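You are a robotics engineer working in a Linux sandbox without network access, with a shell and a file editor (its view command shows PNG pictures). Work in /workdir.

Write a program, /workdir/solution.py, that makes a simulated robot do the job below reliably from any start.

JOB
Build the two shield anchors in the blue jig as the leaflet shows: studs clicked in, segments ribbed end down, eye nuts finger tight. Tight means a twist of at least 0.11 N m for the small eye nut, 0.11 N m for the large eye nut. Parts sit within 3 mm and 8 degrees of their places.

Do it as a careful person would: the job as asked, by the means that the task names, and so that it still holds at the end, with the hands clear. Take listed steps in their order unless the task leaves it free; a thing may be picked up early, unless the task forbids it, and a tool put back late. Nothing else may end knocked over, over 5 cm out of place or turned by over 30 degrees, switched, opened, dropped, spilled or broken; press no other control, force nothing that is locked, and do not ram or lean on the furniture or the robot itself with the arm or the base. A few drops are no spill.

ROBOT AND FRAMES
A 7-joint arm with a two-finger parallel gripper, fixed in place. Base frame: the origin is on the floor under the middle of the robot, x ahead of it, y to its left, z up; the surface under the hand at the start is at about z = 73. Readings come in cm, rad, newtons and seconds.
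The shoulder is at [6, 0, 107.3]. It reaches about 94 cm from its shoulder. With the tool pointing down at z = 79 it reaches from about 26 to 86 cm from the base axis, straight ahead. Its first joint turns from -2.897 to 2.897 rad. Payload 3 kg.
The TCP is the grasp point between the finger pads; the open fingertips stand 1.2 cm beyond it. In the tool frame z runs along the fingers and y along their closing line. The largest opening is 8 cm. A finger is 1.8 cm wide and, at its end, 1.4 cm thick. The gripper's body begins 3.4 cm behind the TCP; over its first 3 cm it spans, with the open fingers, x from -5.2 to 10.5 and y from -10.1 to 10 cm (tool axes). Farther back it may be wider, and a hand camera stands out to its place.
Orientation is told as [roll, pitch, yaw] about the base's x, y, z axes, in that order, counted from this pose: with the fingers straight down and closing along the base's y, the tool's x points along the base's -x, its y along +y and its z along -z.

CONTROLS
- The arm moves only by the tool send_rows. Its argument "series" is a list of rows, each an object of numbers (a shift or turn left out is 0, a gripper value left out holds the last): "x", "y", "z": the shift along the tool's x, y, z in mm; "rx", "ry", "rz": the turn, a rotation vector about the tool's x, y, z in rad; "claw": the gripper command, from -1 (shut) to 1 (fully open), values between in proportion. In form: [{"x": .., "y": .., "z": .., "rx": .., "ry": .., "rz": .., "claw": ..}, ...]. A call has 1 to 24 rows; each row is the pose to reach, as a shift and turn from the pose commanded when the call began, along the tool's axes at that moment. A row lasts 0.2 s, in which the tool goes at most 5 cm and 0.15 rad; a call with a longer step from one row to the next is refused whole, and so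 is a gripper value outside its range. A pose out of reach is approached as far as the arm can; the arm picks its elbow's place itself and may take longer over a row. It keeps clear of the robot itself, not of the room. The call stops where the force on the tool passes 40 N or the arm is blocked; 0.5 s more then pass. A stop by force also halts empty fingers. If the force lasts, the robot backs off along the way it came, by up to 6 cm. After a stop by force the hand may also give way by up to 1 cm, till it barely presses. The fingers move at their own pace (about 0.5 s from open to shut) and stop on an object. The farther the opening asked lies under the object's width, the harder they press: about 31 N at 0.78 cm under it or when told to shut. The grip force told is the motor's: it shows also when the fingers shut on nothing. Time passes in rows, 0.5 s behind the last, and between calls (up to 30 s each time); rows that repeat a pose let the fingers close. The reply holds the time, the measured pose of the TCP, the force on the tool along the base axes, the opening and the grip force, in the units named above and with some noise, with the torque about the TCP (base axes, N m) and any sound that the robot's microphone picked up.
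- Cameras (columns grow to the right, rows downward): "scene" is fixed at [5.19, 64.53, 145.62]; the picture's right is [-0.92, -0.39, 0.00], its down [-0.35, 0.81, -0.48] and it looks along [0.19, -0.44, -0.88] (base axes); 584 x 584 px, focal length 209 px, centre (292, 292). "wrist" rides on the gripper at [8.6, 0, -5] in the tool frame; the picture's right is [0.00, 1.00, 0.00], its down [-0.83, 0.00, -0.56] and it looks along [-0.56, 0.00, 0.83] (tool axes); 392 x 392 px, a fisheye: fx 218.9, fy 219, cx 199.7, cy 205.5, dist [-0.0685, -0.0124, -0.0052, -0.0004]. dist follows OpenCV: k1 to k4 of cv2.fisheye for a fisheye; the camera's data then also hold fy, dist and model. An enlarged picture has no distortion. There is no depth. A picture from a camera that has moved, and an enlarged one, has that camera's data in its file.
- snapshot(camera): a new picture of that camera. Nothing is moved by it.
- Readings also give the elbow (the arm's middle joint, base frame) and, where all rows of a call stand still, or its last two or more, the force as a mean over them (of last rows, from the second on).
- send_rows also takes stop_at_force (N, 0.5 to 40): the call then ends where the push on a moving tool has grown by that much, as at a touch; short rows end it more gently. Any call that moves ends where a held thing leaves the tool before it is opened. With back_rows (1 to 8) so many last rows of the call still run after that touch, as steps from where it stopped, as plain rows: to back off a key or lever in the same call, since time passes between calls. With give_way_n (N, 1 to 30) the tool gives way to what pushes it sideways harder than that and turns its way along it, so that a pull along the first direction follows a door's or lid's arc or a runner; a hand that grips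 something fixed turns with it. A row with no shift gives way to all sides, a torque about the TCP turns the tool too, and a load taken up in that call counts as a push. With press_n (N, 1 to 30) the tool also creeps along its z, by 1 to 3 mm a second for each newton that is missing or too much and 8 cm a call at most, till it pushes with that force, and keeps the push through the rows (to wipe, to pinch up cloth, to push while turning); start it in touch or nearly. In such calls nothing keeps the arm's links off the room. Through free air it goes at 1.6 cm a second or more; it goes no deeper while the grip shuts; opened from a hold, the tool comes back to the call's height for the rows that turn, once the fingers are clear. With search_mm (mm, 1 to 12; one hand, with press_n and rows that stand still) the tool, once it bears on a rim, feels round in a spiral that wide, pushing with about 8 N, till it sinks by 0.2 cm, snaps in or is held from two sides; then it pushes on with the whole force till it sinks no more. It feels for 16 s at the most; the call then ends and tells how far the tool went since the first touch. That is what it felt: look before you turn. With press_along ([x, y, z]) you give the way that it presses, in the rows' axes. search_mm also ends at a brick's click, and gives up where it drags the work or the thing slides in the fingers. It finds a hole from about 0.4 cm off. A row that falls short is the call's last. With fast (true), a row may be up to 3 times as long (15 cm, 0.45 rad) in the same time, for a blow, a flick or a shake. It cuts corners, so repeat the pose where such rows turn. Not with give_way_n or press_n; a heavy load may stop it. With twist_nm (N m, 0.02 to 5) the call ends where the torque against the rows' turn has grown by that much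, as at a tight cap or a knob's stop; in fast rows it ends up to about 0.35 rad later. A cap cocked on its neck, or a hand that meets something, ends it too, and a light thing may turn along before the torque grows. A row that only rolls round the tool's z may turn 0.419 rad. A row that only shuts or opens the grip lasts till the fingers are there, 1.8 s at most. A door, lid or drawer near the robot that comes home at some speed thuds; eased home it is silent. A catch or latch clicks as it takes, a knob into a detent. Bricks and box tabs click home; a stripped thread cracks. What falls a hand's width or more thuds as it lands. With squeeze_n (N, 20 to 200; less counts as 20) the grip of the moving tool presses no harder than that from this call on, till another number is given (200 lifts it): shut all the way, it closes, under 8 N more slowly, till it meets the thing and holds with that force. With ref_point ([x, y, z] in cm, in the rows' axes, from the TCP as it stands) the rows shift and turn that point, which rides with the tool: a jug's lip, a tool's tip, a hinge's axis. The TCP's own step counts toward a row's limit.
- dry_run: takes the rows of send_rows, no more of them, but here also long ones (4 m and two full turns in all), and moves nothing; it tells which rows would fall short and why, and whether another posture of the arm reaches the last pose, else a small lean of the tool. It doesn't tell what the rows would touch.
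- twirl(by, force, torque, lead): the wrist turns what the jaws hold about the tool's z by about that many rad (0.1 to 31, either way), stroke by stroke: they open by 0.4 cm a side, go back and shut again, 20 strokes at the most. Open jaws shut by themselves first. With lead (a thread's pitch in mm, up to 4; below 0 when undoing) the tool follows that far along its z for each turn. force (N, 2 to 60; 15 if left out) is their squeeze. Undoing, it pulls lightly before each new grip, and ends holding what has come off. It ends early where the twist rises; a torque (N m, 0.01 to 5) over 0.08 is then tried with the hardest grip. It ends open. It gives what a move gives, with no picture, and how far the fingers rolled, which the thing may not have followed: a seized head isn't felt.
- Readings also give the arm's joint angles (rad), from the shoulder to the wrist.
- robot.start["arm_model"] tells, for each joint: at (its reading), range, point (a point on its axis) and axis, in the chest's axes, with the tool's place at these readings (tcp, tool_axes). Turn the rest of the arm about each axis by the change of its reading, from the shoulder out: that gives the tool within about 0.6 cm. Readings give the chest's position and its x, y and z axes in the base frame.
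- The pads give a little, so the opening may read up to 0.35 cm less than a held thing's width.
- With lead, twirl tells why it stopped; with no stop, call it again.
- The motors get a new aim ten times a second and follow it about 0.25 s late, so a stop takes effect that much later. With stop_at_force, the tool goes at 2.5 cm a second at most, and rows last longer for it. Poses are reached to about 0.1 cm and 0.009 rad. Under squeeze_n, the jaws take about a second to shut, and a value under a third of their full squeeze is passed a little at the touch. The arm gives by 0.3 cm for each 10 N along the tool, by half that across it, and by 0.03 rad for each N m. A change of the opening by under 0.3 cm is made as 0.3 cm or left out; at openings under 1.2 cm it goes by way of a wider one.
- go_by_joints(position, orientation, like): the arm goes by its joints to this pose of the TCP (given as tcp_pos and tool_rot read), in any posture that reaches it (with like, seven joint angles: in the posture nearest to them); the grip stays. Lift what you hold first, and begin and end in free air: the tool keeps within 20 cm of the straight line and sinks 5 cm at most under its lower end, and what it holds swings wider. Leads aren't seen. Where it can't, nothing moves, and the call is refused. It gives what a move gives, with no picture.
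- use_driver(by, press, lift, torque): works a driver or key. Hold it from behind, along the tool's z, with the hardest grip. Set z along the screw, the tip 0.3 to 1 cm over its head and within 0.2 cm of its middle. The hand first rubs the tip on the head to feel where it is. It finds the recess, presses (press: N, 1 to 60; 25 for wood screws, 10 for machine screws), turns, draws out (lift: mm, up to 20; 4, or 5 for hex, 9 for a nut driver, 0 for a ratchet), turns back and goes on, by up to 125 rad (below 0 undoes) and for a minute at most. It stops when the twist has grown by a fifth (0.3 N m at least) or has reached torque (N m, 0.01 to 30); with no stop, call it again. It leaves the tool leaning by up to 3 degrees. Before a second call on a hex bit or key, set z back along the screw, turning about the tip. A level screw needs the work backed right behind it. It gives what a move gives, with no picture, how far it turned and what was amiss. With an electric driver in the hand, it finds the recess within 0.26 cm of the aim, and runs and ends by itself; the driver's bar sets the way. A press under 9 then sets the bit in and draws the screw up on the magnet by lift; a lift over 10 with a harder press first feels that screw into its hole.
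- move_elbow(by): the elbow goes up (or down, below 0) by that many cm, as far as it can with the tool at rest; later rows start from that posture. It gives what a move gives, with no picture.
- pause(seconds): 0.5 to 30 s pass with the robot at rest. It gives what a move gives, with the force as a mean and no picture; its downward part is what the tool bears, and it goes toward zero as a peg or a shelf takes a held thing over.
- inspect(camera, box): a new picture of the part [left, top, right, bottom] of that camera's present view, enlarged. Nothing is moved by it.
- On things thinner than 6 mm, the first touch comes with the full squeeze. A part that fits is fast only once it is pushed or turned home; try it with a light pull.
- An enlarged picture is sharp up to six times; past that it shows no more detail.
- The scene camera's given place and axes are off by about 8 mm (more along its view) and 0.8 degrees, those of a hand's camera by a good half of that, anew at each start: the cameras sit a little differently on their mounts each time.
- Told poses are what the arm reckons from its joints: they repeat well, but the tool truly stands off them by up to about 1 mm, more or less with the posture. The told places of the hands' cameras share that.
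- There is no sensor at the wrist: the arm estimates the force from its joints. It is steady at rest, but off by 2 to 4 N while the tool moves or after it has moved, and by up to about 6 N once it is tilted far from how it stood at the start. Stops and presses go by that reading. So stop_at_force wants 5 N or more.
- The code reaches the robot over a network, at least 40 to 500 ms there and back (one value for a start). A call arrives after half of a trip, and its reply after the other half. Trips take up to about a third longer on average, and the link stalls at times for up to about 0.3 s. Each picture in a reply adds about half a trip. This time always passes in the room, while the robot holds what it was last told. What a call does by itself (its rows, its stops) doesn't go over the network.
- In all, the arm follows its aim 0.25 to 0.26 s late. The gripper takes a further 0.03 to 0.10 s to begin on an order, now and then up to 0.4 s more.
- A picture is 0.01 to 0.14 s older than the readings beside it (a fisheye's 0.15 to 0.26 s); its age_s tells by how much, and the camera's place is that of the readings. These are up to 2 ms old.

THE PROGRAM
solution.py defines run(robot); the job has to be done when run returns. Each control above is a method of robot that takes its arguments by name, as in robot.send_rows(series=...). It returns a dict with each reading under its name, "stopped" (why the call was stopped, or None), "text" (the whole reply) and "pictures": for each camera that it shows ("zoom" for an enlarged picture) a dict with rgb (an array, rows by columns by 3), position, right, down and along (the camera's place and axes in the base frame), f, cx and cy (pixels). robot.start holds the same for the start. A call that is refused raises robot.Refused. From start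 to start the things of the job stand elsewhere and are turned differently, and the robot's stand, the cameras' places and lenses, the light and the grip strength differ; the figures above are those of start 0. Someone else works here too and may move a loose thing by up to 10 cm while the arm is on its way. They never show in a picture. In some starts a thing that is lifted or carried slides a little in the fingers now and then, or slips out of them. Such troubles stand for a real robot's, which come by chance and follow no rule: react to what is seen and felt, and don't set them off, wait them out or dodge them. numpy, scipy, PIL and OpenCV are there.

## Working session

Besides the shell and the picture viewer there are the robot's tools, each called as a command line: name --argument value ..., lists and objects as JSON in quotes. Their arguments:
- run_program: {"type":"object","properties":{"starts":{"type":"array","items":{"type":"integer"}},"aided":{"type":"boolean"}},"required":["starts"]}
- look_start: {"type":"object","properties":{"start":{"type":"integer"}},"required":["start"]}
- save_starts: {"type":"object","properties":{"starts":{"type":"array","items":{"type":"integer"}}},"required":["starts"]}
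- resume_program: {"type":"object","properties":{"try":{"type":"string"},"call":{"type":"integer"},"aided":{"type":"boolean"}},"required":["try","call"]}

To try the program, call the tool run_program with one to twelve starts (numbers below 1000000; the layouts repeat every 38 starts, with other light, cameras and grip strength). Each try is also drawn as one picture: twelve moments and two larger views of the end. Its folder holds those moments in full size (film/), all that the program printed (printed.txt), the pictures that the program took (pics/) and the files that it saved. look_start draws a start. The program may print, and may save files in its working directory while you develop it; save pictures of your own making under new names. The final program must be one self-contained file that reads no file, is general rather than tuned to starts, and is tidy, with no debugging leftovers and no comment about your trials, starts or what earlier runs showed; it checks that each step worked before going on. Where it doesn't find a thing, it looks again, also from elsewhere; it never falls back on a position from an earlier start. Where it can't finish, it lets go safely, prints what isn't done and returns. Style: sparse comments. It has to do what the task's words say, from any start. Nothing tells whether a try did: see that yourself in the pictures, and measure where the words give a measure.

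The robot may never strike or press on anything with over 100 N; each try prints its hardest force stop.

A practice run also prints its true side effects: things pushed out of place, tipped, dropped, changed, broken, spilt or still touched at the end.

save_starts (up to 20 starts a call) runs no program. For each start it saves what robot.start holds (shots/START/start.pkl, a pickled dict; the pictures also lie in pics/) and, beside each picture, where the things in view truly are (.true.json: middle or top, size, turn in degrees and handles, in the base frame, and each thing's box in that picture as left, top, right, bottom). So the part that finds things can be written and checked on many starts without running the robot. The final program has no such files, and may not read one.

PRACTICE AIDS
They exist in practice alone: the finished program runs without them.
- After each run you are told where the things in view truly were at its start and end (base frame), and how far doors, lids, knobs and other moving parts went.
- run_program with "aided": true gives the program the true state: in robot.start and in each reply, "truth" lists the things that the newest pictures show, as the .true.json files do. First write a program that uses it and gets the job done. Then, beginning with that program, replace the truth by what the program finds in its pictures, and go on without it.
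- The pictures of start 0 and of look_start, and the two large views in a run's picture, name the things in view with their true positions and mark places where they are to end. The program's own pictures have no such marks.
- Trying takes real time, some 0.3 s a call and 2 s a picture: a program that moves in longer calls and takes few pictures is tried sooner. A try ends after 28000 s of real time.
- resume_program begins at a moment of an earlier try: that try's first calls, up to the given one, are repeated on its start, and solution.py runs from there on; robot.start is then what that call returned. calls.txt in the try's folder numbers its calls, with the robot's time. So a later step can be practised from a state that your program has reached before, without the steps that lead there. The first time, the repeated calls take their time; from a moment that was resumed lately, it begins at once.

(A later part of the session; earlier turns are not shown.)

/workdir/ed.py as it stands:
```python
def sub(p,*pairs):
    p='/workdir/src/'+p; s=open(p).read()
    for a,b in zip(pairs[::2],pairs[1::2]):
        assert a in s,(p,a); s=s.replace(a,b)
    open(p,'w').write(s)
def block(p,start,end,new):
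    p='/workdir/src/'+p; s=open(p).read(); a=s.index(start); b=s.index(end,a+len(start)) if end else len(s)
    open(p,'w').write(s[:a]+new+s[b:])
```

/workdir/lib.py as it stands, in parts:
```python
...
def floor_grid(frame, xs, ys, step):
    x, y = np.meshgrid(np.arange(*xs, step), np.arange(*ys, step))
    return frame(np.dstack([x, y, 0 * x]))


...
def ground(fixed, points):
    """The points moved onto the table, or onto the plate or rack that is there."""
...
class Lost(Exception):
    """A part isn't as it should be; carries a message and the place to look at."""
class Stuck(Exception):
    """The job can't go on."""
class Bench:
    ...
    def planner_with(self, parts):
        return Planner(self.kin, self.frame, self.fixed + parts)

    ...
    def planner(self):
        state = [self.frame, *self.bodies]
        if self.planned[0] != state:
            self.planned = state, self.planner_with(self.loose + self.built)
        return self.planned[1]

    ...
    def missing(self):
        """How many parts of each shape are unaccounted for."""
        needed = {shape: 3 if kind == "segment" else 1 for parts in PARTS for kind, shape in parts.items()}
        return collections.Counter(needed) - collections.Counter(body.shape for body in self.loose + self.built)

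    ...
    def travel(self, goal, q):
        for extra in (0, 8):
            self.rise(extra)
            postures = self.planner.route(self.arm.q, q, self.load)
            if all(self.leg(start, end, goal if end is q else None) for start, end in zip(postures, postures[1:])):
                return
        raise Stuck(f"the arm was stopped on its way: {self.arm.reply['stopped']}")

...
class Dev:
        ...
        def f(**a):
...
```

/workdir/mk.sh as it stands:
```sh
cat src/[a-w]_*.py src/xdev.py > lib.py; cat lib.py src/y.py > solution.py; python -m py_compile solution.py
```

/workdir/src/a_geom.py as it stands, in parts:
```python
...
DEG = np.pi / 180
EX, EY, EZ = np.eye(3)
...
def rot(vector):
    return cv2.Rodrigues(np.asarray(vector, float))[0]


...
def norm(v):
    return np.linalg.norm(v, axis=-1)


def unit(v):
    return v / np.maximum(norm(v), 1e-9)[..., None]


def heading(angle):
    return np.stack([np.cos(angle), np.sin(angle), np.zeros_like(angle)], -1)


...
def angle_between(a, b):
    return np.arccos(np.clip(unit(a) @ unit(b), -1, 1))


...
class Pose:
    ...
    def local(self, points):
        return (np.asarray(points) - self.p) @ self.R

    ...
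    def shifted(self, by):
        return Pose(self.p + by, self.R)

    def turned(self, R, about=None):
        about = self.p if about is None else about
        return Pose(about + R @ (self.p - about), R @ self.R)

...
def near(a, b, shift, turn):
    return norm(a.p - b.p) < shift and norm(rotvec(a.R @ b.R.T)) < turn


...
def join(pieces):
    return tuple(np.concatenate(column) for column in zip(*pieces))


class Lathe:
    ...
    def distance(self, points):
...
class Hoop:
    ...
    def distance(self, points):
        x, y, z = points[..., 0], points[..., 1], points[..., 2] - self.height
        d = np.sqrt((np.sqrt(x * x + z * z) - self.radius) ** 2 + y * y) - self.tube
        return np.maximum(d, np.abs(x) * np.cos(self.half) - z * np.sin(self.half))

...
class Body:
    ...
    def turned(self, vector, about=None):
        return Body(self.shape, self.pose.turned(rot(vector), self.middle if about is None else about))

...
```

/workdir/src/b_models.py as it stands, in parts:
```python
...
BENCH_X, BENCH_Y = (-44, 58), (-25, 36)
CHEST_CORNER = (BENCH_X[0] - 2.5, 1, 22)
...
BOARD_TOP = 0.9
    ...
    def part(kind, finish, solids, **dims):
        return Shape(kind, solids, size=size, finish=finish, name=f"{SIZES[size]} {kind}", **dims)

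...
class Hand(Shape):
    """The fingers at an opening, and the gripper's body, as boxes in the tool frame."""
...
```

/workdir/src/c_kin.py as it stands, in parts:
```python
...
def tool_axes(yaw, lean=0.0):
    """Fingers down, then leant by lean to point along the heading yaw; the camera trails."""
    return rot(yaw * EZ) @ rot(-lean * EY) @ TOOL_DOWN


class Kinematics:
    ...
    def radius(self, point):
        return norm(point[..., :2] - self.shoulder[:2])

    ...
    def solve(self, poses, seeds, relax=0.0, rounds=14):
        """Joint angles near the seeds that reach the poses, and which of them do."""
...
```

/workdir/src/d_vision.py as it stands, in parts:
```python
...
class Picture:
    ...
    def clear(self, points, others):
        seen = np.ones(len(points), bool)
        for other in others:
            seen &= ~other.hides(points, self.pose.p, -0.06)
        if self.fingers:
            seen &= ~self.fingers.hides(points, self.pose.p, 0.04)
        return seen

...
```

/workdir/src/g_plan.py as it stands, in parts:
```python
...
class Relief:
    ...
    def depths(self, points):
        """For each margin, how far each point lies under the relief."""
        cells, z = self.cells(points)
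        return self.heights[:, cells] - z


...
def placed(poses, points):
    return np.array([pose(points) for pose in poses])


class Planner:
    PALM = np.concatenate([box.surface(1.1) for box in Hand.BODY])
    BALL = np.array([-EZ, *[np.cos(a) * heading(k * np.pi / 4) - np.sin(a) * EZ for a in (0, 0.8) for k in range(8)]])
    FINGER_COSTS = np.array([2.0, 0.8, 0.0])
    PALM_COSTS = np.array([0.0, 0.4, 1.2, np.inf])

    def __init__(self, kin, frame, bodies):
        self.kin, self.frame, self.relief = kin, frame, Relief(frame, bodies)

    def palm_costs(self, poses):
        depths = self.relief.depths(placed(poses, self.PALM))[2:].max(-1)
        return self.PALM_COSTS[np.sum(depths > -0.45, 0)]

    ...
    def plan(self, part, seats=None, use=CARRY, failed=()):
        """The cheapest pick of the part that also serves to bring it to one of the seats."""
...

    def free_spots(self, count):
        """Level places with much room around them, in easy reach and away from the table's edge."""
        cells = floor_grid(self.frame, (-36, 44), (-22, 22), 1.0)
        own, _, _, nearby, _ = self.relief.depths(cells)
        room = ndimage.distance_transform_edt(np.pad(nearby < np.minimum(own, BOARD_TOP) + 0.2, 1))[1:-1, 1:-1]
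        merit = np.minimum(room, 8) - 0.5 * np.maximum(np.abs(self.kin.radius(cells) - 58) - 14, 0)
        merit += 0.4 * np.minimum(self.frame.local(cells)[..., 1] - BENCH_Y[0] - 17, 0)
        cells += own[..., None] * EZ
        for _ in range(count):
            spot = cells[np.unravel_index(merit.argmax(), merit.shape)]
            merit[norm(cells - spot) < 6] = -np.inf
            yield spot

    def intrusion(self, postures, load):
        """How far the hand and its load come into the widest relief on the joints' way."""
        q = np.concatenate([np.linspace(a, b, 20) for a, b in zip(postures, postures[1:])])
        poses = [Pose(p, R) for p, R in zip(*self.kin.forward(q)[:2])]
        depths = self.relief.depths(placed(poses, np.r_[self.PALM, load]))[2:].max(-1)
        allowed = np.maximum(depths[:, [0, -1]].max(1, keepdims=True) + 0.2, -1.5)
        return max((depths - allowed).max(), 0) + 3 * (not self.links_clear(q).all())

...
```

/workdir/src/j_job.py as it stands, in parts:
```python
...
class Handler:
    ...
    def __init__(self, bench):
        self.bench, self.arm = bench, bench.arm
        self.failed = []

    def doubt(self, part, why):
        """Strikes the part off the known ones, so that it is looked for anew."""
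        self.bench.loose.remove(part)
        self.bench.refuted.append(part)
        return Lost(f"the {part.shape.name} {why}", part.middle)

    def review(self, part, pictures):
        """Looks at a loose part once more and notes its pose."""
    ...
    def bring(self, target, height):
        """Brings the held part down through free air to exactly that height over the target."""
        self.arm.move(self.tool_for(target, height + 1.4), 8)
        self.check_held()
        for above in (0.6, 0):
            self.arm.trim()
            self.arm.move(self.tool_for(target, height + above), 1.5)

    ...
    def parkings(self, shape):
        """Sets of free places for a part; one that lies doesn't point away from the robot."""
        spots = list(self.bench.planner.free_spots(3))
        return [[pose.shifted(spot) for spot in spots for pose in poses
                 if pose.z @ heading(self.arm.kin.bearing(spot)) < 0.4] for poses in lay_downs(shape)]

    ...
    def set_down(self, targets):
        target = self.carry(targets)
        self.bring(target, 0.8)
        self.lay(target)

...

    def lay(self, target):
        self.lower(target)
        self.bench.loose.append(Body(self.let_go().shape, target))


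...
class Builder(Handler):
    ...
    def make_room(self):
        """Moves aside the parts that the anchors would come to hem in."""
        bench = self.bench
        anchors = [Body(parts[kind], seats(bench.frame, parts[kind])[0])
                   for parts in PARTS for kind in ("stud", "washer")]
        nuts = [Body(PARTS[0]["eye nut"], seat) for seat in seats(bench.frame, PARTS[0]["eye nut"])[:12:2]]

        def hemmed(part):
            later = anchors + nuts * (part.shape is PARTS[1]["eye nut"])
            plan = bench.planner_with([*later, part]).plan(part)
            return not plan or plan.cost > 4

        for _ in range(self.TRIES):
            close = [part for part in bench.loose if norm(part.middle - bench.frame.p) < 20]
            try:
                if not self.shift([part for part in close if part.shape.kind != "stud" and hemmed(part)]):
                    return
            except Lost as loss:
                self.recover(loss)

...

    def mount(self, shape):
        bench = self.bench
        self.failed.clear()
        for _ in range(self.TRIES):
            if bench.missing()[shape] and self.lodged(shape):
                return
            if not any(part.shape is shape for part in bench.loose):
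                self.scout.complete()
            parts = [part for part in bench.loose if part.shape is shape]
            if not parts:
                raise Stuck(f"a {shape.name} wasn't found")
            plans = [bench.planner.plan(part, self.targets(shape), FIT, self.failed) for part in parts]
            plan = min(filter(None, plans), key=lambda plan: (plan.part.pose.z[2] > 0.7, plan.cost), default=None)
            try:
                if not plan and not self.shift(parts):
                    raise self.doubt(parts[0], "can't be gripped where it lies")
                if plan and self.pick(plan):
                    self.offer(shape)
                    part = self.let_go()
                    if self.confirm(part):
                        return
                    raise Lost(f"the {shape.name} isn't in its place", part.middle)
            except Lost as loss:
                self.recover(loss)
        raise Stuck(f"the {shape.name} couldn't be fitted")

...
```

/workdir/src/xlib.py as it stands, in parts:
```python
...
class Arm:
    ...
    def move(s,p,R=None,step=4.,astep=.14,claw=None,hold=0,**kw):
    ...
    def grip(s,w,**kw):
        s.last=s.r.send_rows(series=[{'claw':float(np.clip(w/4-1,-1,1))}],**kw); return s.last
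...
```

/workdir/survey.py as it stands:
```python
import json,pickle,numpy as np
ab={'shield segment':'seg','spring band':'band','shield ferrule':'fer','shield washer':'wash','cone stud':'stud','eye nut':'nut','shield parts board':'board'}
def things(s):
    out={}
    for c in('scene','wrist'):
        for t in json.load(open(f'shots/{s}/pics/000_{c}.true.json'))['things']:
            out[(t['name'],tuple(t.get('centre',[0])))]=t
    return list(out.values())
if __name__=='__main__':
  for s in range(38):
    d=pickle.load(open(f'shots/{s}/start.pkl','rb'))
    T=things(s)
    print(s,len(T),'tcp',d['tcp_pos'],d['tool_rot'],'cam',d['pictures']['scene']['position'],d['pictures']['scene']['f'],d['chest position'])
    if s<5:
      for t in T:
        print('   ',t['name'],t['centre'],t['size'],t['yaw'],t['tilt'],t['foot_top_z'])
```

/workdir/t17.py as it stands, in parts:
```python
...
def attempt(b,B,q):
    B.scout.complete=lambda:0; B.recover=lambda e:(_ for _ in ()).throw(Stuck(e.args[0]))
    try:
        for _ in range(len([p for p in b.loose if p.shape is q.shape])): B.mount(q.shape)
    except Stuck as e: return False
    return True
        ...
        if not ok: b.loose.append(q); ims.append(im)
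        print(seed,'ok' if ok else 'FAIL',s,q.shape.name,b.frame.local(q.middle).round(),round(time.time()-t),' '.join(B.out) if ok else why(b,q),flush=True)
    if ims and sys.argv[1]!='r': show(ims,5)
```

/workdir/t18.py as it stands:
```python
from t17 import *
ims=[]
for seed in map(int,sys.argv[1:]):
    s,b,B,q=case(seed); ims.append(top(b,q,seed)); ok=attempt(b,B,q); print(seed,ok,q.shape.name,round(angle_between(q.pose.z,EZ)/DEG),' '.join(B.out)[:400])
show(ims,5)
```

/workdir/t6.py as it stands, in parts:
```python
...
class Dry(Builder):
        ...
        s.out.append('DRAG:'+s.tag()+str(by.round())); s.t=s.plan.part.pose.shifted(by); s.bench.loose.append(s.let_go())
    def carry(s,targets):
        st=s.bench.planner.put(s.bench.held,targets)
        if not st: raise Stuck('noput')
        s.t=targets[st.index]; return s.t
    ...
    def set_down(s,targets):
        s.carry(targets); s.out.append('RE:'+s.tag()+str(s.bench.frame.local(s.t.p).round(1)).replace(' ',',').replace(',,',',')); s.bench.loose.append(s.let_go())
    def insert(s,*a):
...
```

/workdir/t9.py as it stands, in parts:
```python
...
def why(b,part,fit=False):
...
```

View /workdir/tmp/a.png

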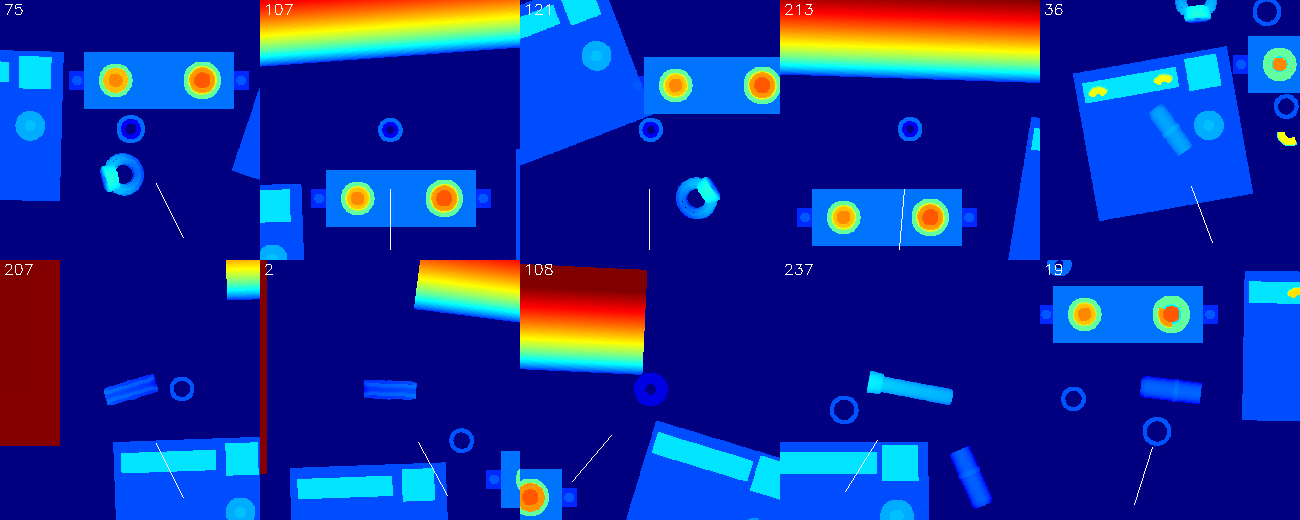

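```bash
cd /workdir && cp -r src tmp/src_038 && cat ed.py && grep -c DRAG runs/03[58]*/log.txt | grep -v ":0"; cat > tmp/e.py <<'E'
from ed import *
block('src/g_plan.py','    def free_spots(self, count):','    def intrusion(','''    def shove(self, part, shift, bare):
        """A station from which a fingertip shoves the part by the shift, and the opening. Bare lacks the part."""
        along, points = unit(shift), part.points
        aside = np.cross(EZ, along)
        way = np.linspace(0, 1, 7)[:, None, None] * (shift + along)
        if np.mean(bare.relief.depths(points[::3] + 0.3 * EZ + way[1:-1])[0] > 0, 1).max() > 0.04:
            return None
        points = points[np.abs((points - part.middle) @ aside) < 1.6]
        behind = part.middle + ((points - part.middle) @ along - 1.7).min() * along
        behind[2], slack = points[:, 2].min(), max(0.6 * np.ptp(points[:, 2]), 0.2)
        axes = [tool_axes(yaw * DEG) @ rot(0.26 * tilt) for yaw in range(0, 360, 15) for tilt in (0 * EX, EX, -EX, EY, -EY)]
        for opening, tips in ((0, [0]), (8, [-4.7, 4.7])):
            fingers, poses, costs = Hand(opening).points, [], []
            for R, tip, off in itertools.product(axes, tips, (0, -0.7, 0.7)):
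                pose = Pose(behind + off * aside - R @ (0, tip, 1.2), R)
                lift = self.relief.depths(pose(fingers))[0].max() + 0.1
                if lift < slack and np.isfinite(self.palm_costs([pose.shifted(slack * EZ)])[0]):
                    lift = max(lift, bare.relief.depths(pose(fingers) + way)[0].max() + 0.1)
                    if lift < slack:
                        poses.append(pose.shifted(max(lift, 0) * EZ))
                        costs.append(abs(off) + abs(np.sin(2 * angle_between(R[:, 1], along)))
                                     + self.palm_costs([poses[-1].shifted(step[0]) for step in way]).max())
            station = self.station(poses, fingers, np.array(costs)) if poses else None
            if station and self.kin.solve([station.pose.shifted(way[-1, 0])], [station.q])[1][0]:
                return station, opening

    @functools.cached_property
    def openness(self):
        """Cells on the ground, and how handy each is: level, far from tall things and edges, and in easy reach."""
        cells = floor_grid(self.frame, (CHEST_CORNER[0] - 1, BENCH_X[1]), BENCH_Y, 1.0)
        own, _, _, nearby, _ = self.relief.depths(cells)
        edt = ndimage.distance_transform_edt
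        merit = np.minimum(edt(nearby < np.minimum(own, BOARD_TOP) + 0.2), 6) + 0.4 * np.minimum(edt(nearby < 5), 14)
        merit -= 0.5 * np.maximum(np.abs(self.kin.radius(cells) - 58) - 14, 0)
        x, y, _ = np.moveaxis(self.frame.local(cells), -1, 0)
        merit += 0.4 * np.minimum(np.minimum.reduce([x - BENCH_X[0], BENCH_X[1] - x, y - BENCH_Y[0]]) - 15, 0)
        return cells + own[..., None] * EZ, merit

    def merit(self, point):
        cells, merit = self.openness
        return merit.flat[norm(cells - point).argmin()]

    def free_spots(self, count):
        cells, merit = self.openness
        for _ in range(count):
            spot = cells[np.unravel_index(merit.argmax(), merit.shape)]
            merit = np.where(norm(cells - spot) < 6, -np.inf, merit)
            yield spot

''')
sub('src/j_job.py','''    def mount(self, shape):
''','''    def shove_away(self, part):
        bench = self.bench
        bare = bench.planner_with([other for other in bench.loose + bench.built if other is not part])
        shifts = [length * heading(k * np.pi / 8) for k in range(16) for length in (2.5, 5, 8)]
        for shift in sorted(shifts, key=lambda shift: -bare.merit(part.middle + shift)):
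            way = bench.planner.shove(part, shift, bare)
            if way:
                self.shove(part, shift, *way)

    def mount(self, shape):
''','''                if not plan and not self.shift(parts):
''','''                if not plan and not self.shift(parts):
                    self.shove_away(parts[0])
''','''    def lay(self, target):
''','''    def shove(self, part, shift, station, opening):
        arm, bench = self.arm, self.bench
        bench.travel(station.hover, station.q)
        arm.grip(8)
        if not near(self.review(part, []).pose, part.pose, 0.5, 0.2):
            return
        arm.grip(opening)
        if arm.move(station.pose.shifted(3 * EZ), 10) and arm.move(station.pose, 2, stop_at_force=7):
            arm.move(station.pose.shifted(shift + unit(shift)), 2, stop_at_force=8)
            arm.move(arm.aim.shifted(-0.4 * unit(shift)), 2)
        bench.loose.pop()
        raise Lost(f"the {part.shape.name} was shoved aside", part.middle + shift)

    def lay(self, target):
''')
sub('t6.py','''    def carry(s,targets):''','''    def shove(s,part,shift,st,op):
        b=s.bench; s.out.append(f'SHOVE{op}'+str((b.frame.R.T@shift).round()[:2])); b.loose.remove(part); g=np.random.default_rng(len(s.out))
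        for k in range(200):
            q=part.turned(g.normal(0,.35)*EZ); q=Body(q.shape,q.pose.shifted(shift*g.uniform(.7,1)+g.normal(0,.5+k/100,3)*[1,1,0])); P=q.points
            q=Body(q.shape,q.pose.shifted(-np.min(P[:,2]-ground(b.fixed,P)[:,2])*EZ))
            if min(o.distance(q.points+.15*EZ).min() for o in b.bodies)>0 and np.ptp(ground(b.fixed,q.points)[:,2])<.1+k/100: break
        b.loose.append(q); raise Lost('shoved',q.middle)
    def carry(s,targets):''')
sub('t17.py',"B.recover=lambda e:(_ for _ in ()).throw(Stuck(e.args[0]))","B.recover=lambda e:e.args[0]=='shoved' or (_ for _ in ()).throw(Stuck(e.args[0]))")
sub('t17.py',"' '.join(B.out) if ok else why(b,q)","' '.join(B.out)[:150], '' if ok else why(b,q)")
E
python tmp/e.py || PYTHONPATH=. python tmp/e.py; ./mk.sh; export OMP_NUM_THREADS=1 OPENBLAS_NUM_THREADS=1; F=($(grep -h FAIL tmp/mc?.txt | cut -d' ' -f1)); echo ${F[@]} > tmp/fails.txt; (timeout 560 python t17.py ${F[@]:0:24} > tmp/f0.txt &  timeout 560 python t17.py ${F[@]:24} > tmp/f1.txt; wait); cat tmp/f0.txt tmp/f1.txt | sed 's/RE:[^ ]*/RE/g'
```

```text
def sub(p,*pairs):
    p='/workdir/src/'+p; s=open(p).read()
    for a,b in zip(pairs[::2],pairs[1::2]):
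        assert a in s,(p,a); s=s.replace(a,b)
    open(p,'w').write(s)
def block(p,start,end,new):
    p='/workdir/src/'+p; s=open(p).read(); a=s.index(start); b=s.index(end,a+len(start)) if end else len(s)
    open(p,'w').write(s[:a]+new+s[b:])
2 FAIL 31 small segment [-28.  13.   1.] 1 {'finger': 18, 'reach': 27, 'palm': 13, 'links': 4}
11 FAIL 5 small segment [-1.  2.  2.] 1 {'finger': 52, 'palm': 10}
16 FAIL 21 small stud [-12.   5.   1.] 1 {'finger': 220}
19 FAIL 22 large segment [  6. -11.   1.] 1 {'finger': 42, 'palm': 20}
23 FAIL 1 large ferrule [-2.  3.  2.] 1 {'palm': 294, 'finger': 402}
25 FAIL 19 small segment [-0.  3.  2.] 1 {'finger': 26, 'palm': 36}
26 FAIL 32 large segment [ 8. -4.  2.] 1 {'finger': 62}
36 FAIL 14 small segment [-23. -10.   1.] 12 {'finger': 48, 'ok': 12, 'hover': 2}
43 FAIL 19 small ferrule [-4. -3.  2.] 0 {'finger': 184, 'palm': 56}
44 FAIL 4 small band [-2. -3.  2.] 1 {'palm': 322, 'finger': 374}
47 FAIL 3 large ferrule [ 1. -1.  2.] 1 {'finger': 426, 'palm': 270}
49 FAIL 1 large segment [15. 16.  1.] 1 {'finger': 42, 'palm': 20}
61 FAIL 14 small segment [-0. -2.  2.] 1 {'finger': 60, 'palm': 2}
69 FAIL 2 large band [1. 1. 2.] 1 {'finger': 424, 'palm': 272}
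70 FAIL 24 large segment [ 7. 13.  1.] 1 {'finger': 48, 'palm': 14}
74 FAIL 7 small eye nut [0. 3. 3.] 1 {'finger': 92, 'palm': 46}
75 FAIL 8 large ferrule [-4. -7.  1.] 10 {'palm': 77, 'finger': 160, 'ok': 3}
78 FAIL 27 large segment [9. 7. 1.] 1 {'finger': 56, 'palm': 6}
89 FAIL 32 large band [-3. -3.  2.] 1 {'finger': 444, 'palm': 252}
106 FAIL 37 small segment [-28.   9.   1.] 1 {'finger': 62}
107 FAIL 4 small ferrule [-2. 10.  1.] 8 {'ok': 23, 'palm': 157, 'reach': 11, 'links': 1, 'finger': 48}
108 FAIL 0 large washer [25. 16.  0.] 2 {'palm': 310, 'reach': 46, 'finger': 340}
121 FAIL 10 small ferrule [-10.  -7.   1.] 10 {'finger': 206, 'palm': 21, 'ok': 11, 'reach': 2}
127 FAIL 19 small stud [-10.  15.   1.] 1 {'finger': 178, 'palm': 42}
136 FAIL 37 small segment [ 0. -1.  2.] 1 {'finger': 62}
181 FAIL 26 small washer [-2.  2.  1.] 1 {'palm': 284, 'finger': 412}
184 FAIL 13 small stud [-8. 13.  1.] 9 {'finger': 200, 'palm': 20}
187 FAIL 21 small segment [-1. -2.  2.] 1 {'finger': 58, 'palm': 4}
188 FAIL 3 small ferrule [-0. -1.  2.] 1 {'finger': 404, 'palm': 292}
202 FAIL 7 large segment [12.  6.  1.] 1 {'finger': 50, 'palm': 12}
207 FAIL 4 small segment [-36.   9.   1.] 2 {'finger': 18, 'palm': 30, 'ok': 14}
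209 FAIL 26 small segment [ 1. -1.  2.] 1 {'finger': 50, 'palm': 12}
213 FAIL 6 small ferrule [ 3. 13.  1.] 10 {'palm': 155, 'ok': 22, 'reach': 7, 'links': 8, 'finger': 48}
215 FAIL 32 small eye nut [-1.  1.  3.] 1 {'finger': 104, 'palm': 33, 'reach': 1}
221 FAIL 13 large segment [-0. -1.  2.] 1 {'finger': 60, 'palm': 2}
226 FAIL 31 large ferrule [ 9. 14.  1.] 10 {'finger': 160, 'ok': 25, 'palm': 42, 'links': 10, 'reach': 3}
233 FAIL 3 large stud [19.  6.  1.] 1 {'finger': 220}
237 FAIL 7 large stud [38. 16.  1.] 1 {'finger': 172, 'palm': 28, 'reach': 20}
239 FAIL 31 small stud [-6.  7.  1.] 1 {'finger': 220}
241 FAIL 17 small segment [1. 7. 1.] 1 {'finger': 62}
246 FAIL 27 small segment [  0. -10.   1.] 1 {'finger': 44, 'palm': 18}
250 FAIL 15 small segment [ 1. -4.  2.] 1 {'finger': 46, 'palm': 16}
253 FAIL 22 small segment [-3. -2.  2.] 1 {'finger': 58, 'palm': 4}
263 FAIL 31 large segment [-0. -4.  2.] 1 {'finger': 46, 'palm': 16}
272 FAIL 3 large segment [-2. -3.  2.] 1 {'finger': 58, 'palm': 4}
283 FAIL 5 large ferrule [ 0. -2.  2.] 0 {'finger': 164, 'palm': 76}
288 FAIL 8 large ferrule [5. 8. 1.] 11 {'links': 10, 'palm': 110, 'finger': 108, 'reach': 1, 'hover': 1, 'ok': 10}
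295 FAIL 6 small segment [-3. -1.  2.] 1 {'finger': 60, 'palm': 2}Traceback (most recent call last):
  File "/workdir/tmp/e.py", line 2, in <module>
    block('src/g_plan.py','    def free_spots(self, count):','    def intrusion(','''    def shove(self, part, shift, bare):
    ~~~~~^^^^^^^^^^^^^^^^^^^^^^^^^^^^^^^^^^^^^^^^^^^^^^^^^^^^^^^^^^^^^^^^^^^^^^^^^^^^^^^^^^^^^^^^^^^^^^^^^^^^^^^^^^^^^^^^^^^
            """A station from which a fingertip shoves the part by the shift, and the opening. Bare lacks the part."""
            ^^^^^^^^^^^^^^^^^^^^^^^^^^^^^^^^^^^^^^^^^^^^^^^^^^^^^^^^^^^^^^^^^^^^^^^^^^^^^^^^^^^^^^^^^^^^^^^^^^^^^^^^^^
    ...<46 lines>...
    
    
    ''')
    ^^^^
  File "/workdir/ed.py", line 7, in block
    p='/workdir/src/'+p; s=open(p).read(); a=s.index(start); b=s.index(end,a+len(start)) if end else len(s)
                           ~~~~^^^
FileNotFoundError: [Errno 2] No such file or directory: '/workdir/src/src/g_plan.py'
Traceback (most recent call last):
  File "/workdir/tmp/e.py", line 2, in <module>
    block('src/g_plan.py','    def free_spots(self, count):','    def intrusion(','''    def shove(self, part, shift, bare):
    ~~~~~^^^^^^^^^^^^^^^^^^^^^^^^^^^^^^^^^^^^^^^^^^^^^^^^^^^^^^^^^^^^^^^^^^^^^^^^^^^^^^^^^^^^^^^^^^^^^^^^^^^^^^^^^^^^^^^^^^^
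  File "/workdir/ed.py", line 7, in block
    p='/workdir/src/'+p; s=open(p).read(); a=s.index(start); b=s.index(end,a+len(start)) if end else len(s)
                           ~~~~^^^
FileNotFoundError: [Errno 2] No such file or directory: '/workdir/src/src/g_plan.py'
```

```bash
cd /workdir && sed -i "s#'src/#'#; s#sub('t6.py'#sub('../t6.py'#; s#sub('t17.py'#sub('../t17.py'#" tmp/e.py && PYTHONPATH=. python tmp/e.py && ./mk.sh && cat > mc.sh <<'E'
export OMP_NUM_THREADS=1 OPENBLAS_NUM_THREADS=1; F=($@); n=$((${#F[@]}/2))
(timeout 570 python t17.py ${F[@]:0:$n} > tmp/f0.txt &  timeout 570 python t17.py ${F[@]:$n} > tmp/f1.txt; wait); cat tmp/f0.txt tmp/f1.txt | sed 's/RE:[^ ]*/RE/g; s/{.*//' > tmp/f.txt; wc -l tmp/f.txt
E
bash mc.sh $(cat tmp/fails.txt); cut -c1-130 tmp/f.txt
```

```text
48 tmp/f.txt
2 ok 31 small segment [-28.  13.   1.] 7 SHOVE8[-0. -5.] RE 
11 FAIL 5 small segment [-1.  2.  2.] 13 SHOVE8[ 2. -5.] SHOVE8[-0. -2.] SHOVE8[ 1. -2.] SHOVE8[ 1. -2.] 
16 ok 21 small stud [-12.   5.   1.] 3 SHOVE0[0. 2.] SHOVE8[-5.  0.] RE 
19 ok 22 large segment [  6. -11.   1.] 2 SHOVE0[ 5. -0.] RE 
23 FAIL 1 large ferrule [-2.  3.  2.] 35 SHOVE8[ 2. -1.] SHOVE8[-1. -2.] SHOVE8[-1.  2.] SHOVE8[-1. -2.] SHOVE8[-1.  2.] SHOVE8[ 1
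25 ok 19 small segment [-0.  3.  2.] 5 SHOVE8[0. 5.] RE RE RE 
26 ok 32 large segment [ 8. -4.  2.] 4 SHOVE8[ 5. -0.] SHOVE0[-3. -7.] RE RE 
36 ok 14 small segment [-23. -10.   1.] 1 RE 
43 ok 19 small ferrule [-4. -3.  2.] 2 SHOVE8[-3. -7.] RE RE 
44 FAIL 4 small band [-2. -3.  2.] 35 SHOVE8[1. 2.] SHOVE8[0. 2.] SHOVE8[0. 2.] SHOVE8[-1. -2.] SHOVE8[-1. -2.] SHOVE8[0. 2.] SHOV
47 FAIL 3 large ferrule [ 1. -1.  2.] 39 SHOVE8[0. 2.] SHOVE8[-0. -2.] SHOVE8[-1.  2.] SHOVE8[-1. -2.] SHOVE8[-0. -2.] SHOVE8[0. 5
49 ok 1 large segment [15. 16.  1.] 1 SHOVE0[ 6. -6.] 
61 ok 14 small segment [-0. -2.  2.] 5 SHOVE8[ 1. -2.] SHOVE8[ 2. -0.] RE 
69 FAIL 2 large band [1. 1. 2.] 37 SHOVE8[-1. -2.] SHOVE8[-1.  2.] SHOVE8[-0. -2.] SHOVE8[-1.  2.] SHOVE8[-1.  2.] SHOVE8[-0. -5.]
70 ok 24 large segment [ 7. 13.  1.] 1 SHOVE0[ 8. -0.] RE 
74 ok 7 small eye nut [0. 3. 3.] 9 SHOVE0[-1. -2.] SHOVE8[-0. -5.] SHOVE0[ 7. -3.] RE 
75 ok 8 large ferrule [-4. -7.  1.] 2 RE RE 
78 ok 27 large segment [9. 7. 1.] 1 SHOVE0[7. 3.] 
89 FAIL 32 large band [-3. -3.  2.] 35 SHOVE8[2. 1.] SHOVE8[0. 5.] SHOVE8[-0. -2.] SHOVE8[-0. -2.] SHOVE8[-1.  2.] SHOVE8[0. 2.] S
106 FAIL 37 small segment [-28.   9.   1.] 2  
107 FAIL 4 small ferrule [-2. 10.  1.] 10 RE RE RE RE RE RE 
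108 FAIL 0 large washer [25. 16.  0.] 5  
121 ok 10 small ferrule [-10.  -7.   1.] 3 RE RE RE 
127 ok 19 small stud [-10.  15.   1.] 2 SHOVE8[-0. -5.] RE 
136 FAIL 37 small segment [ 0. -1.  2.] 8 sseg4.0 SHOVE8[-0. -2.] SHOVE8[-0. -2.] 
181 FAIL 26 small washer [-2.  2.  1.] 29 SHOVE8[ 1. -2.] SHOVE8[-0. -2.] SHOVE8[-1.  2.] SHOVE8[-0. -2.] SHOVE8[0. 2.] SHOVE8[-0.
184 ok 13 small stud [-8. 13.  1.] 1 RE 
187 FAIL 21 small segment [-1. -2.  2.] 17 SHOVE8[ 1. -2.] SHOVE8[2. 2.] SHOVE8[1. 2.] SHOVE8[0. 2.] SHOVE8[0. 2.] SHOVE8[-2.  0.]
188 FAIL 3 small ferrule [-0. -1.  2.] 35 SHOVE8[0. 2.] SHOVE8[-1. -2.] SHOVE8[-1.  2.] SHOVE8[-0. -2.] SHOVE8[-1.  2.] SHOVE8[0. 
202 ok 7 large segment [12.  6.  1.] 2 SHOVE0[0. 8.] RE 
207 ok 4 small segment [-36.   9.   1.] 1 RE RE 
209 ok 26 small segment [ 1. -1.  2.] 11 SHOVE8[-3.  7.] SHOVE0[ 2. -0.] SHOVE0[ 2. -0.] SHOVE0[ 2. -0.] SHOVE8[ 2. -0.] RE RE RE 
213 ok 6 small ferrule [ 3. 13.  1.] 2 RE RE 
215 ok 32 small eye nut [-1.  1.  3.] 5 SHOVE8[0. 2.] RE 
221 ok 13 large segment [-0. -1.  2.] 3 SHOVE8[-0. -5.] RE 
226 FAIL 31 large ferrule [ 9. 14.  1.] 10 RE RE RE RE RE RE 
233 ok 3 large stud [19.  6.  1.] 1 SHOVE8[-5.  2.] Lstu4.5 
237 ok 7 large stud [38. 16.  1.] 4 SHOVE8[-1. -2.] RE 
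239 ok 31 small stud [-6.  7.  1.] 2 SHOVE0[7. 3.] RE 
241 FAIL 17 small segment [1. 7. 1.] 3 RE SHOVE8[ 2. -0.] 
246 ok 27 small segment [  0. -10.   1.] 2 SHOVE0[-0. -5.] RE 
250 FAIL 15 small segment [ 1. -4.  2.] 5  
253 ok 22 small segment [-3. -2.  2.] 7 SHOVE8[2. 2.] SHOVE8[0. 5.] RE RE 
263 FAIL 31 large segment [-0. -4.  2.] 17 SHOVE8[0. 8.] SHOVE0[ 2. -0.] SHOVE0[-2.  0.] SHOVE0[-2.  0.] SHOVE0[ 2. -0.] SHOVE0[ 2
272 ok 3 large segment [-2. -3.  2.] 7 SHOVE0[2. 5.] SHOVE8[0. 2.] RE RE 
283 FAIL 5 large ferrule [ 0. -2.  2.] 29 SHOVE8[-1.  2.] SHOVE8[-0. -2.] SHOVE8[0. 2.] SHOVE8[-1. -2.] SHOVE8[-1.  2.] SHOVE8[ 1.
288 ok 8 large ferrule [5. 8. 1.] 1 RE 
295 ok 6 small segment [-3. -1.  2.] 16 SHOVE8[ 1. -2.] SHOVE8[0. 2.] SHOVE8[0. 2.] SHOVE8[-1.  2.] SHOVE8[0. 2.] SHOVE8[0. 8.] SH
```

```bash
cd /workdir && cat > tmp/e.py <<'E'
from ed import *
sub('g_plan.py','PALM_COSTS = np.array([0.0, 0.4, 1.2, np.inf])','PALM_COSTS = np.array([0.0, 0.4, 1.2, 6.0, np.inf])',
'''        depths = self.relief.depths(placed(poses, self.PALM))[2:].max(-1)
        return self.PALM_COSTS[np.sum(depths > -0.45, 0)]''','''        depths = self.relief.depths(placed(poses, self.PALM))[1:].max(-1)
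        return self.PALM_COSTS[np.sum(depths > np.c_[[-0.25, -0.45, -0.45, -0.45]], 0)]''')
E
PYTHONPATH=. python tmp/e.py && ./mk.sh; grep FAIL tmp/f.txt | cut -d' ' -f1 > tmp/fails2.txt; bash mc.sh $(cat tmp/fails2.txt); cut -c1-130 tmp/f.txt; python t18.py 107 226 241 106 250 108 11 136 187 263 | cut -c1-200
```

```text
18 tmp/f.txt
11 ok 5 small segment [-1.  2.  2.] 5 SHOVE8[-2.  5.] SHOVE8[-7.  3.] RE RE 
23 FAIL 1 large ferrule [-2.  3.  2.] 35 SHOVE8[ 2. -5.] SHOVE8[0. 2.] SHOVE8[-1. -2.] SHOVE0[0. 2.] SHOVE8[-0. -2.] SHOVE8[-0. -2
44 ok 4 small band [-2. -3.  2.] 7 SHOVE8[1. 2.] SHOVE8[-0. -2.] sban4.9 
47 FAIL 3 large ferrule [ 1. -1.  2.] 40 SHOVE8[-2.  2.] SHOVE8[0. 2.] SHOVE8[-1.  2.] SHOVE8[ 1. -2.] SHOVE8[-1.  2.] SHOVE8[-0. 
69 FAIL 2 large band [1. 1. 2.] 38 SHOVE8[-2. -2.] SHOVE8[-0. -2.] SHOVE8[-1.  2.] SHOVE8[0. 2.] SHOVE8[-1. -2.] SHOVE8[-0. -2.] S
89 ok 32 large band [-3. -3.  2.] 12 SHOVE8[2. 1.] SHOVE8[0. 5.] SHOVE8[0. 2.] SHOVE8[3. 7.] 
106 FAIL 37 small segment [-28.   9.   1.] 2  
107 FAIL 4 small ferrule [-2. 10.  1.] 10 RE RE RE RE RE RE 
108 FAIL 0 large washer [25. 16.  0.] 5  
136 ok 37 small segment [ 0. -1.  2.] 7 sseg4.0 SHOVE8[-0. -5.] SHOVE8[ 5. -0.] RE RE RE 
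181 FAIL 26 small washer [-2.  2.  1.] 29 SHOVE8[ 1. -2.] SHOVE8[-0. -2.] SHOVE8[-1.  2.] SHOVE8[-0. -2.] SHOVE8[0. 5.] SHOVE8[-1.
187 ok 21 small segment [-1. -2.  2.] 2 SHOVE8[ 3. -7.] RE 
188 ok 3 small ferrule [-0. -1.  2.] 4 SHOVE8[0. 5.] sfer10.0 
226 ok 31 large ferrule [ 9. 14.  1.] 1 RE 
241 ok 17 small segment [1. 7. 1.] 7 RE SHOVE0[ 2. -0.] SHOVE8[-2.  0.] SHOVE8[ 5. -0.] RE RE RE 
250 FAIL 15 small segment [ 1. -4.  2.] 20 SHOVE0[0. 2.] SHOVE8[0. 2.] SHOVE8[-2. -5.] SHOVE8[0. 2.] SHOVE8[-0. -2.] SHOVE8[ 1. -2
263 ok 31 large segment [-0. -4.  2.] 8 SHOVE8[-1. -2.] SHOVE0[ 2. -0.] SHOVE0[ 7. -3.] RE RE 
283 FAIL 5 large ferrule [ 0. -2.  2.] 29 SHOVE0[-1.  2.] SHOVE8[-0. -2.] SHOVE8[0. 2.] SHOVE8[-1. -2.] SHOVE8[-0. -2.] SHOVE8[1. 
107 False small ferrule 180 RE:sfer0.1[-26.5,,8.,,1.2] RE:sfer0.0[-18.5,,9.,,1.2] RE:sfer0.0[-26.5,,8.,,1.2] RE:sfer0.0[-18.5,,9.,,1.2] RE:sfer0.0[-26.5,,8.,,1.2] RE:sfer0.0[-18.5,,9.,,1.2] RE:sfer0.0
226 True large ferrule 180 RE:Lfer8.6[20.1,11.2,2.1]
241 True small segment 88 RE:sseg1.0[-29.8,-4.,,0.9] SHOVE0[ 2. -0.] SHOVE8[-2.  0.] SHOVE8[ 5. -0.] RE:Lseg0.0[-30.7,-2.7,,0.9] RE:sseg4.7[,25.1,-12.6,,2.4] RE:sseg1.9[46.2,-0.7,0.,]
106 False small segment 90 
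250 False small segment 90 SHOVE0[0. 2.] SHOVE8[0. 2.] SHOVE8[-2. -5.] SHOVE8[0. 2.] SHOVE8[-0. -2.] SHOVE8[ 1. -2.]
108 False large washer 0 
11 True small segment 90 SHOVE8[-2.  5.] SHOVE8[-7.  3.] RE:sseg5.7[-22.1,14.,,-0.5] RE:sseg2.6[-28.8,-9.3,,0.9]
136 True small segment 90 sseg4.0 SHOVE8[-0. -5.] SHOVE8[ 5. -0.] RE:Lseg1.0[23.3,13.7,0.,] RE:sseg6.2[-25.9,-8.,,0.4] RE:sseg2.8[-27.8,-1.3,,0.9]
187 True small segment 90 SHOVE8[ 3. -7.] RE:sseg4.7[-30.8,-9.3,,0.9]
263 True large segment 90 SHOVE8[-1. -2.] SHOVE0[ 2. -0.] SHOVE0[ 7. -3.] RE:Lseg3.2[26.5,14.,-0.6] RE:Lseg3.2[,28.3,-12.3,,0.9]
```

View /workdir/tmp/a.png

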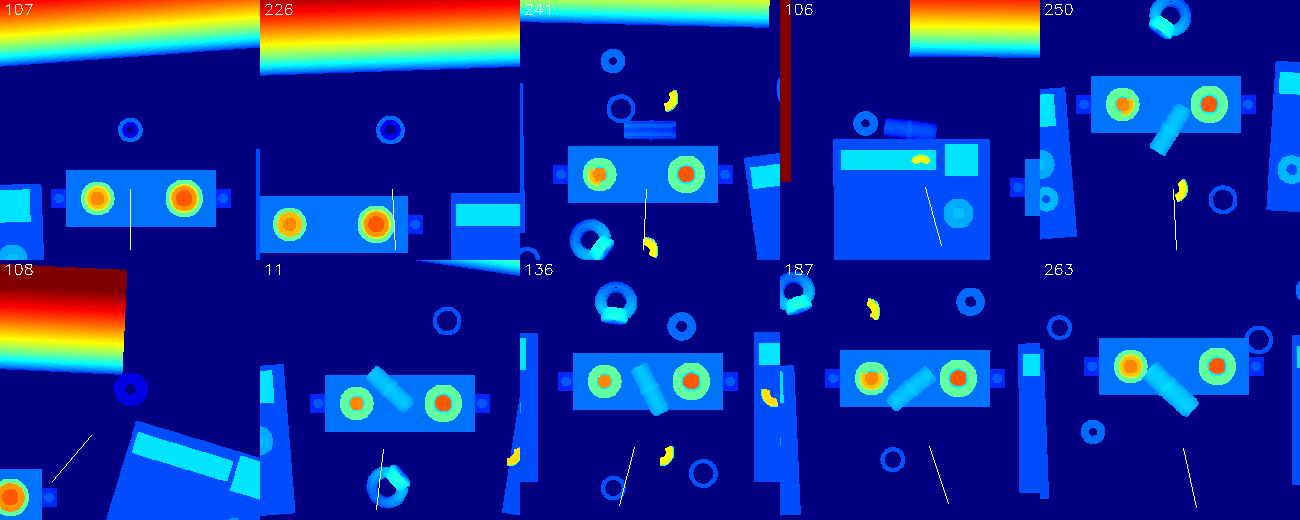

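```bash
cd /workdir && cat > tmp/e.py <<'E'
from ed import *
block('j_job.py','    def shove_away(self, part):','    def mount(','''    def shove_away(self, part):
        """Shoves the part to where it can be gripped, or else toward the open."""
        bench = self.bench
        others = [other for other in bench.loose + bench.built if other is not part]
        bare, first = bench.planner_with(others), None
        shifts = [length * heading(k * np.pi / 8) for k in range(16) for length in (2, 4, 7)]
        for shift in sorted(shifts, key=lambda shift: -bare.merit(part.middle + shift)):
            moved = Body(part.shape, part.pose.shifted(shift))
            if way := bench.planner.shove(part, shift, bare):
                first = first or (shift, *way)
                if bench.planner_with([*others, moved]).plan(moved):
                    return self.shove(part, shift, *way)
        if not first:
            raise self.doubt(part, "can't be gripped where it lies")
        self.shove(part, *first)

''')
sub('j_job.py','''                    self.shove_away(parts[0])
                    raise self.doubt(parts[0], "can't be gripped where it lies")
''','''                    self.shove_away(parts[len(self.failed) % len(parts)])
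''','''        self.failed = []
''','''        self.failed, self.parked = [], []
''','''        spots = list(self.bench.planner.free_spots(3))
''','''        spots = list(self.bench.planner.free_spots(3, self.parked[:-1]))
''','''        self.bring(target, 0.8)
''','''        self.parked.append(target.p)
        self.bring(target, 0.8)
''','''        self.failed.clear()
''','''        self.failed, self.parked = [], []
''','parts[len(self.failed) % len(parts)]','parts[attempt % len(parts)]','''        for _ in range(self.TRIES):
            if bench.missing()''','''        for attempt in range(self.TRIES):
            if bench.missing()''')
block('g_plan.py','    def free_spots(self, count):','    def intrusion(','''    def free_spots(self, count, shunned=()):
        cells, merit = self.openness
        merit = merit - sum(2.0 * (norm(cells - place) < 9) for place in shunned)
        for _ in range(count):
            spot = cells[np.unravel_index(merit.argmax(), merit.shape)]
            merit[norm(cells - spot) < 6] = -np.inf
            yield spot

''')
sub('../t6.py',"s.carry(targets); s.out.append('RE:'","s.parked.append(s.carry(targets).p); s.out.append('RE:'")
E
PYTHONPATH=. python tmp/e.py && ./mk.sh; bash mc.sh $(cat tmp/fails.txt); cut -c1-130 tmp/f.txt | grep FAIL; awk '{print $0}' tmp/f.txt | grep -o "\] [0-9]* " | sort -k2 -n | tail -3
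```

```text
48 tmp/f.txt
106 FAIL 37 small segment [-28.   9.   1.] 2  
108 FAIL 0 large washer [25. 16.  0.] 5  
181 FAIL 26 small washer [-2.  2.  1.] 40 SHOVE8[ 1. -2.] SHOVE8[-0. -4.] SHOVE8[-1.  2.] SHOVE8[0. 4.] SHOVE8[0. 2.] SHOVE8[-1. -
250 FAIL 15 small segment [ 1. -4.  2.] 45 SHOVE0[0. 2.] SHOVE8[0. 4.] SHOVE8[2. 4.] SHOVE0[-1. -2.] SHOVE8[1. 2.] SHOVE0[-1. -2.]
283 FAIL 5 large ferrule [ 0. -2.  2.] 36 SHOVE0[-1.  2.] SHOVE8[-0. -2.] SHOVE0[-1.  2.] SHOVE8[-0. -2.] SHOVE8[-1. -2.] SHOVE8[-
] 36 
] 40 
] 45 
```

```bash
cd /workdir && bash mc.sh $(seq 300 599); grep FAIL tmp/f.txt | cut -c1-140; grep -c SHOVE tmp/f.txt
```

```text
300 tmp/f.txt
313 FAIL 11 small ferrule [1. 2. 2.] 61 SHOVE8[1. 2.] SHOVE8[1. 1.] SHOVE8[-1. -1.] SHOVE8[0. 2.] SHOVE8[1. 2.] SHOVE8[-2. -4.] SHOVE8[0. 4.
408 FAIL 13 large band [-1.  0.  2.] 42 SHOVE8[1. 2.] SHOVE8[0. 2.] SHOVE8[0. 2.] SHOVE8[0. 2.] SHOVE8[0. 2.] SHOVE8[0. 2.] SHOVE0[-1. -2.] 
522 FAIL 0 small segment [1. 3. 2.] 26 SHOVE8[ 1. -2.] SHOVE8[-1.  2.] SHOVE8[-1.  2.] SHOVE8[-1.  2.] SHOVE8[-1.  2.] SHOVE8[-1.  2.] SHOVE
540 FAIL 12 small segment [ 5. 16.  1.] 2  
554 FAIL 24 large eye nut [49. 14.  2.] 83  
35
```

```bash
cd /workdir && export OMP_NUM_THREADS=1 OPENBLAS_NUM_THREADS=1; (python t6.py $(seq 0 18) > tmp/g0.txt & python t6.py $(seq 19 37) > tmp/g1.txt; wait); cat tmp/g0.txt tmp/g1.txt | sed 's/,,*/,/g' | cut -c1-220
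```

```text
0 8 RE:sseg1.0[-21.4,11.5,0.,] RE:seye2.0[24.1,-3.6,2.9]
1 5 
2 5 sseg8.3 RE:Lseg1.4[25.7,-4.3,0.9]
3 5 sseg8.2 RE:seye1.3[-24.8,8.3,2.,]
4 4 
5 4 
6 5 RE:sseg1.0[26.5,-3.3,0.9] sban7.3
7 6 RE:sseg1.0[-11.2,11.3,0.,] sfer6.5
8 6 RE:Leye8.9[45.,4.5,2.5]
9 5 RE:sseg1.0[-29.8,-4.,0.9] RE:Leye2.2[-25.1,-2.1,3.4]
10 7 RE:Leye3.7[-24.,3.5,3.4]
11 5 
12 3 
13 5 RE:sseg1.0[,43.5,-11.,0.,] Leye6.8
14 5 
15 4 
16 9 sseg6.4 !!the small ferrule can't be gripped where it lies [] sh[ -1. -60.]
17 8 RE:sseg1.0[-29.8,-4.,0.9] RE:seye2.1[-26.8,-2.3,2.9] Leye6.5
18 12 RE:seye2.8[-31.5,-1.,2.9] RE:Lseg10.9[20.4,-5.8,0.3] RE:sseg4.3[,-7.2,-17.,0.,] RE:Lseg3.5[21.4,-5.8,0.3] RE:Lseg1.9[,-6.6,-15.1,0.,] RE:Lseg2.4[,-6.3,-16.3,0.,]
19 8 sseg8.2 RE:seye3.8[29.2,3.3,2.9]
20 57 RE:sseg1.3[-29.8,-11.,0.9] SHOVE8[-1.  1.] !!shoved [] sh[  7. -64.]
21 3 RE:seye0.4[45.5,9.,2.,]
22 6 RE:sseg1.0[-28.8,-7.,0.9] Lseg6.3 Leye6.6
23 6 RE:sseg1.0[20.5,-9.3,0.9] RE:seye1.7[25.5,-5.,2.9]
24 8 DRAG:Leye6.0[-6.  6.  0.] RE:Leye3.5[-31.9,-1.9,3.4]
25 7 sseg6.4 SHOVE8[-2.  1.] !!shoved [] sh[-18. -64.]
26 6 RE:Leye1.8[-31.,-3.5,3.4]
27 4 seye3.9
28 4 seye8.0
29 5 
30 4 seye3.5
31 5 RE:Leye8.9[31.9,10.1,2.5]
32 5 RE:sban5.3[24.5,-4.,0.9] sseg6.5
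33 8 RE:sseg1.0[-30.8,-7.,0.,] RE:seye3.1[-21.8,-7.3,2.,]
34 4 RE:sseg1.0[-6.2,11.3,0.,]
35 4 RE:sseg1.5[-28.8,-2.,0.9] Leye6.8
36 8 RE:sseg1.0[-29.8,-11.,0.9] RE:seye3.1[-27.8,-1.3,2.9]
37 8 RE:sseg1.0[11.5,12.7,0.,] RE:Lseg1.2[20.3,-5.7,0.9]
```

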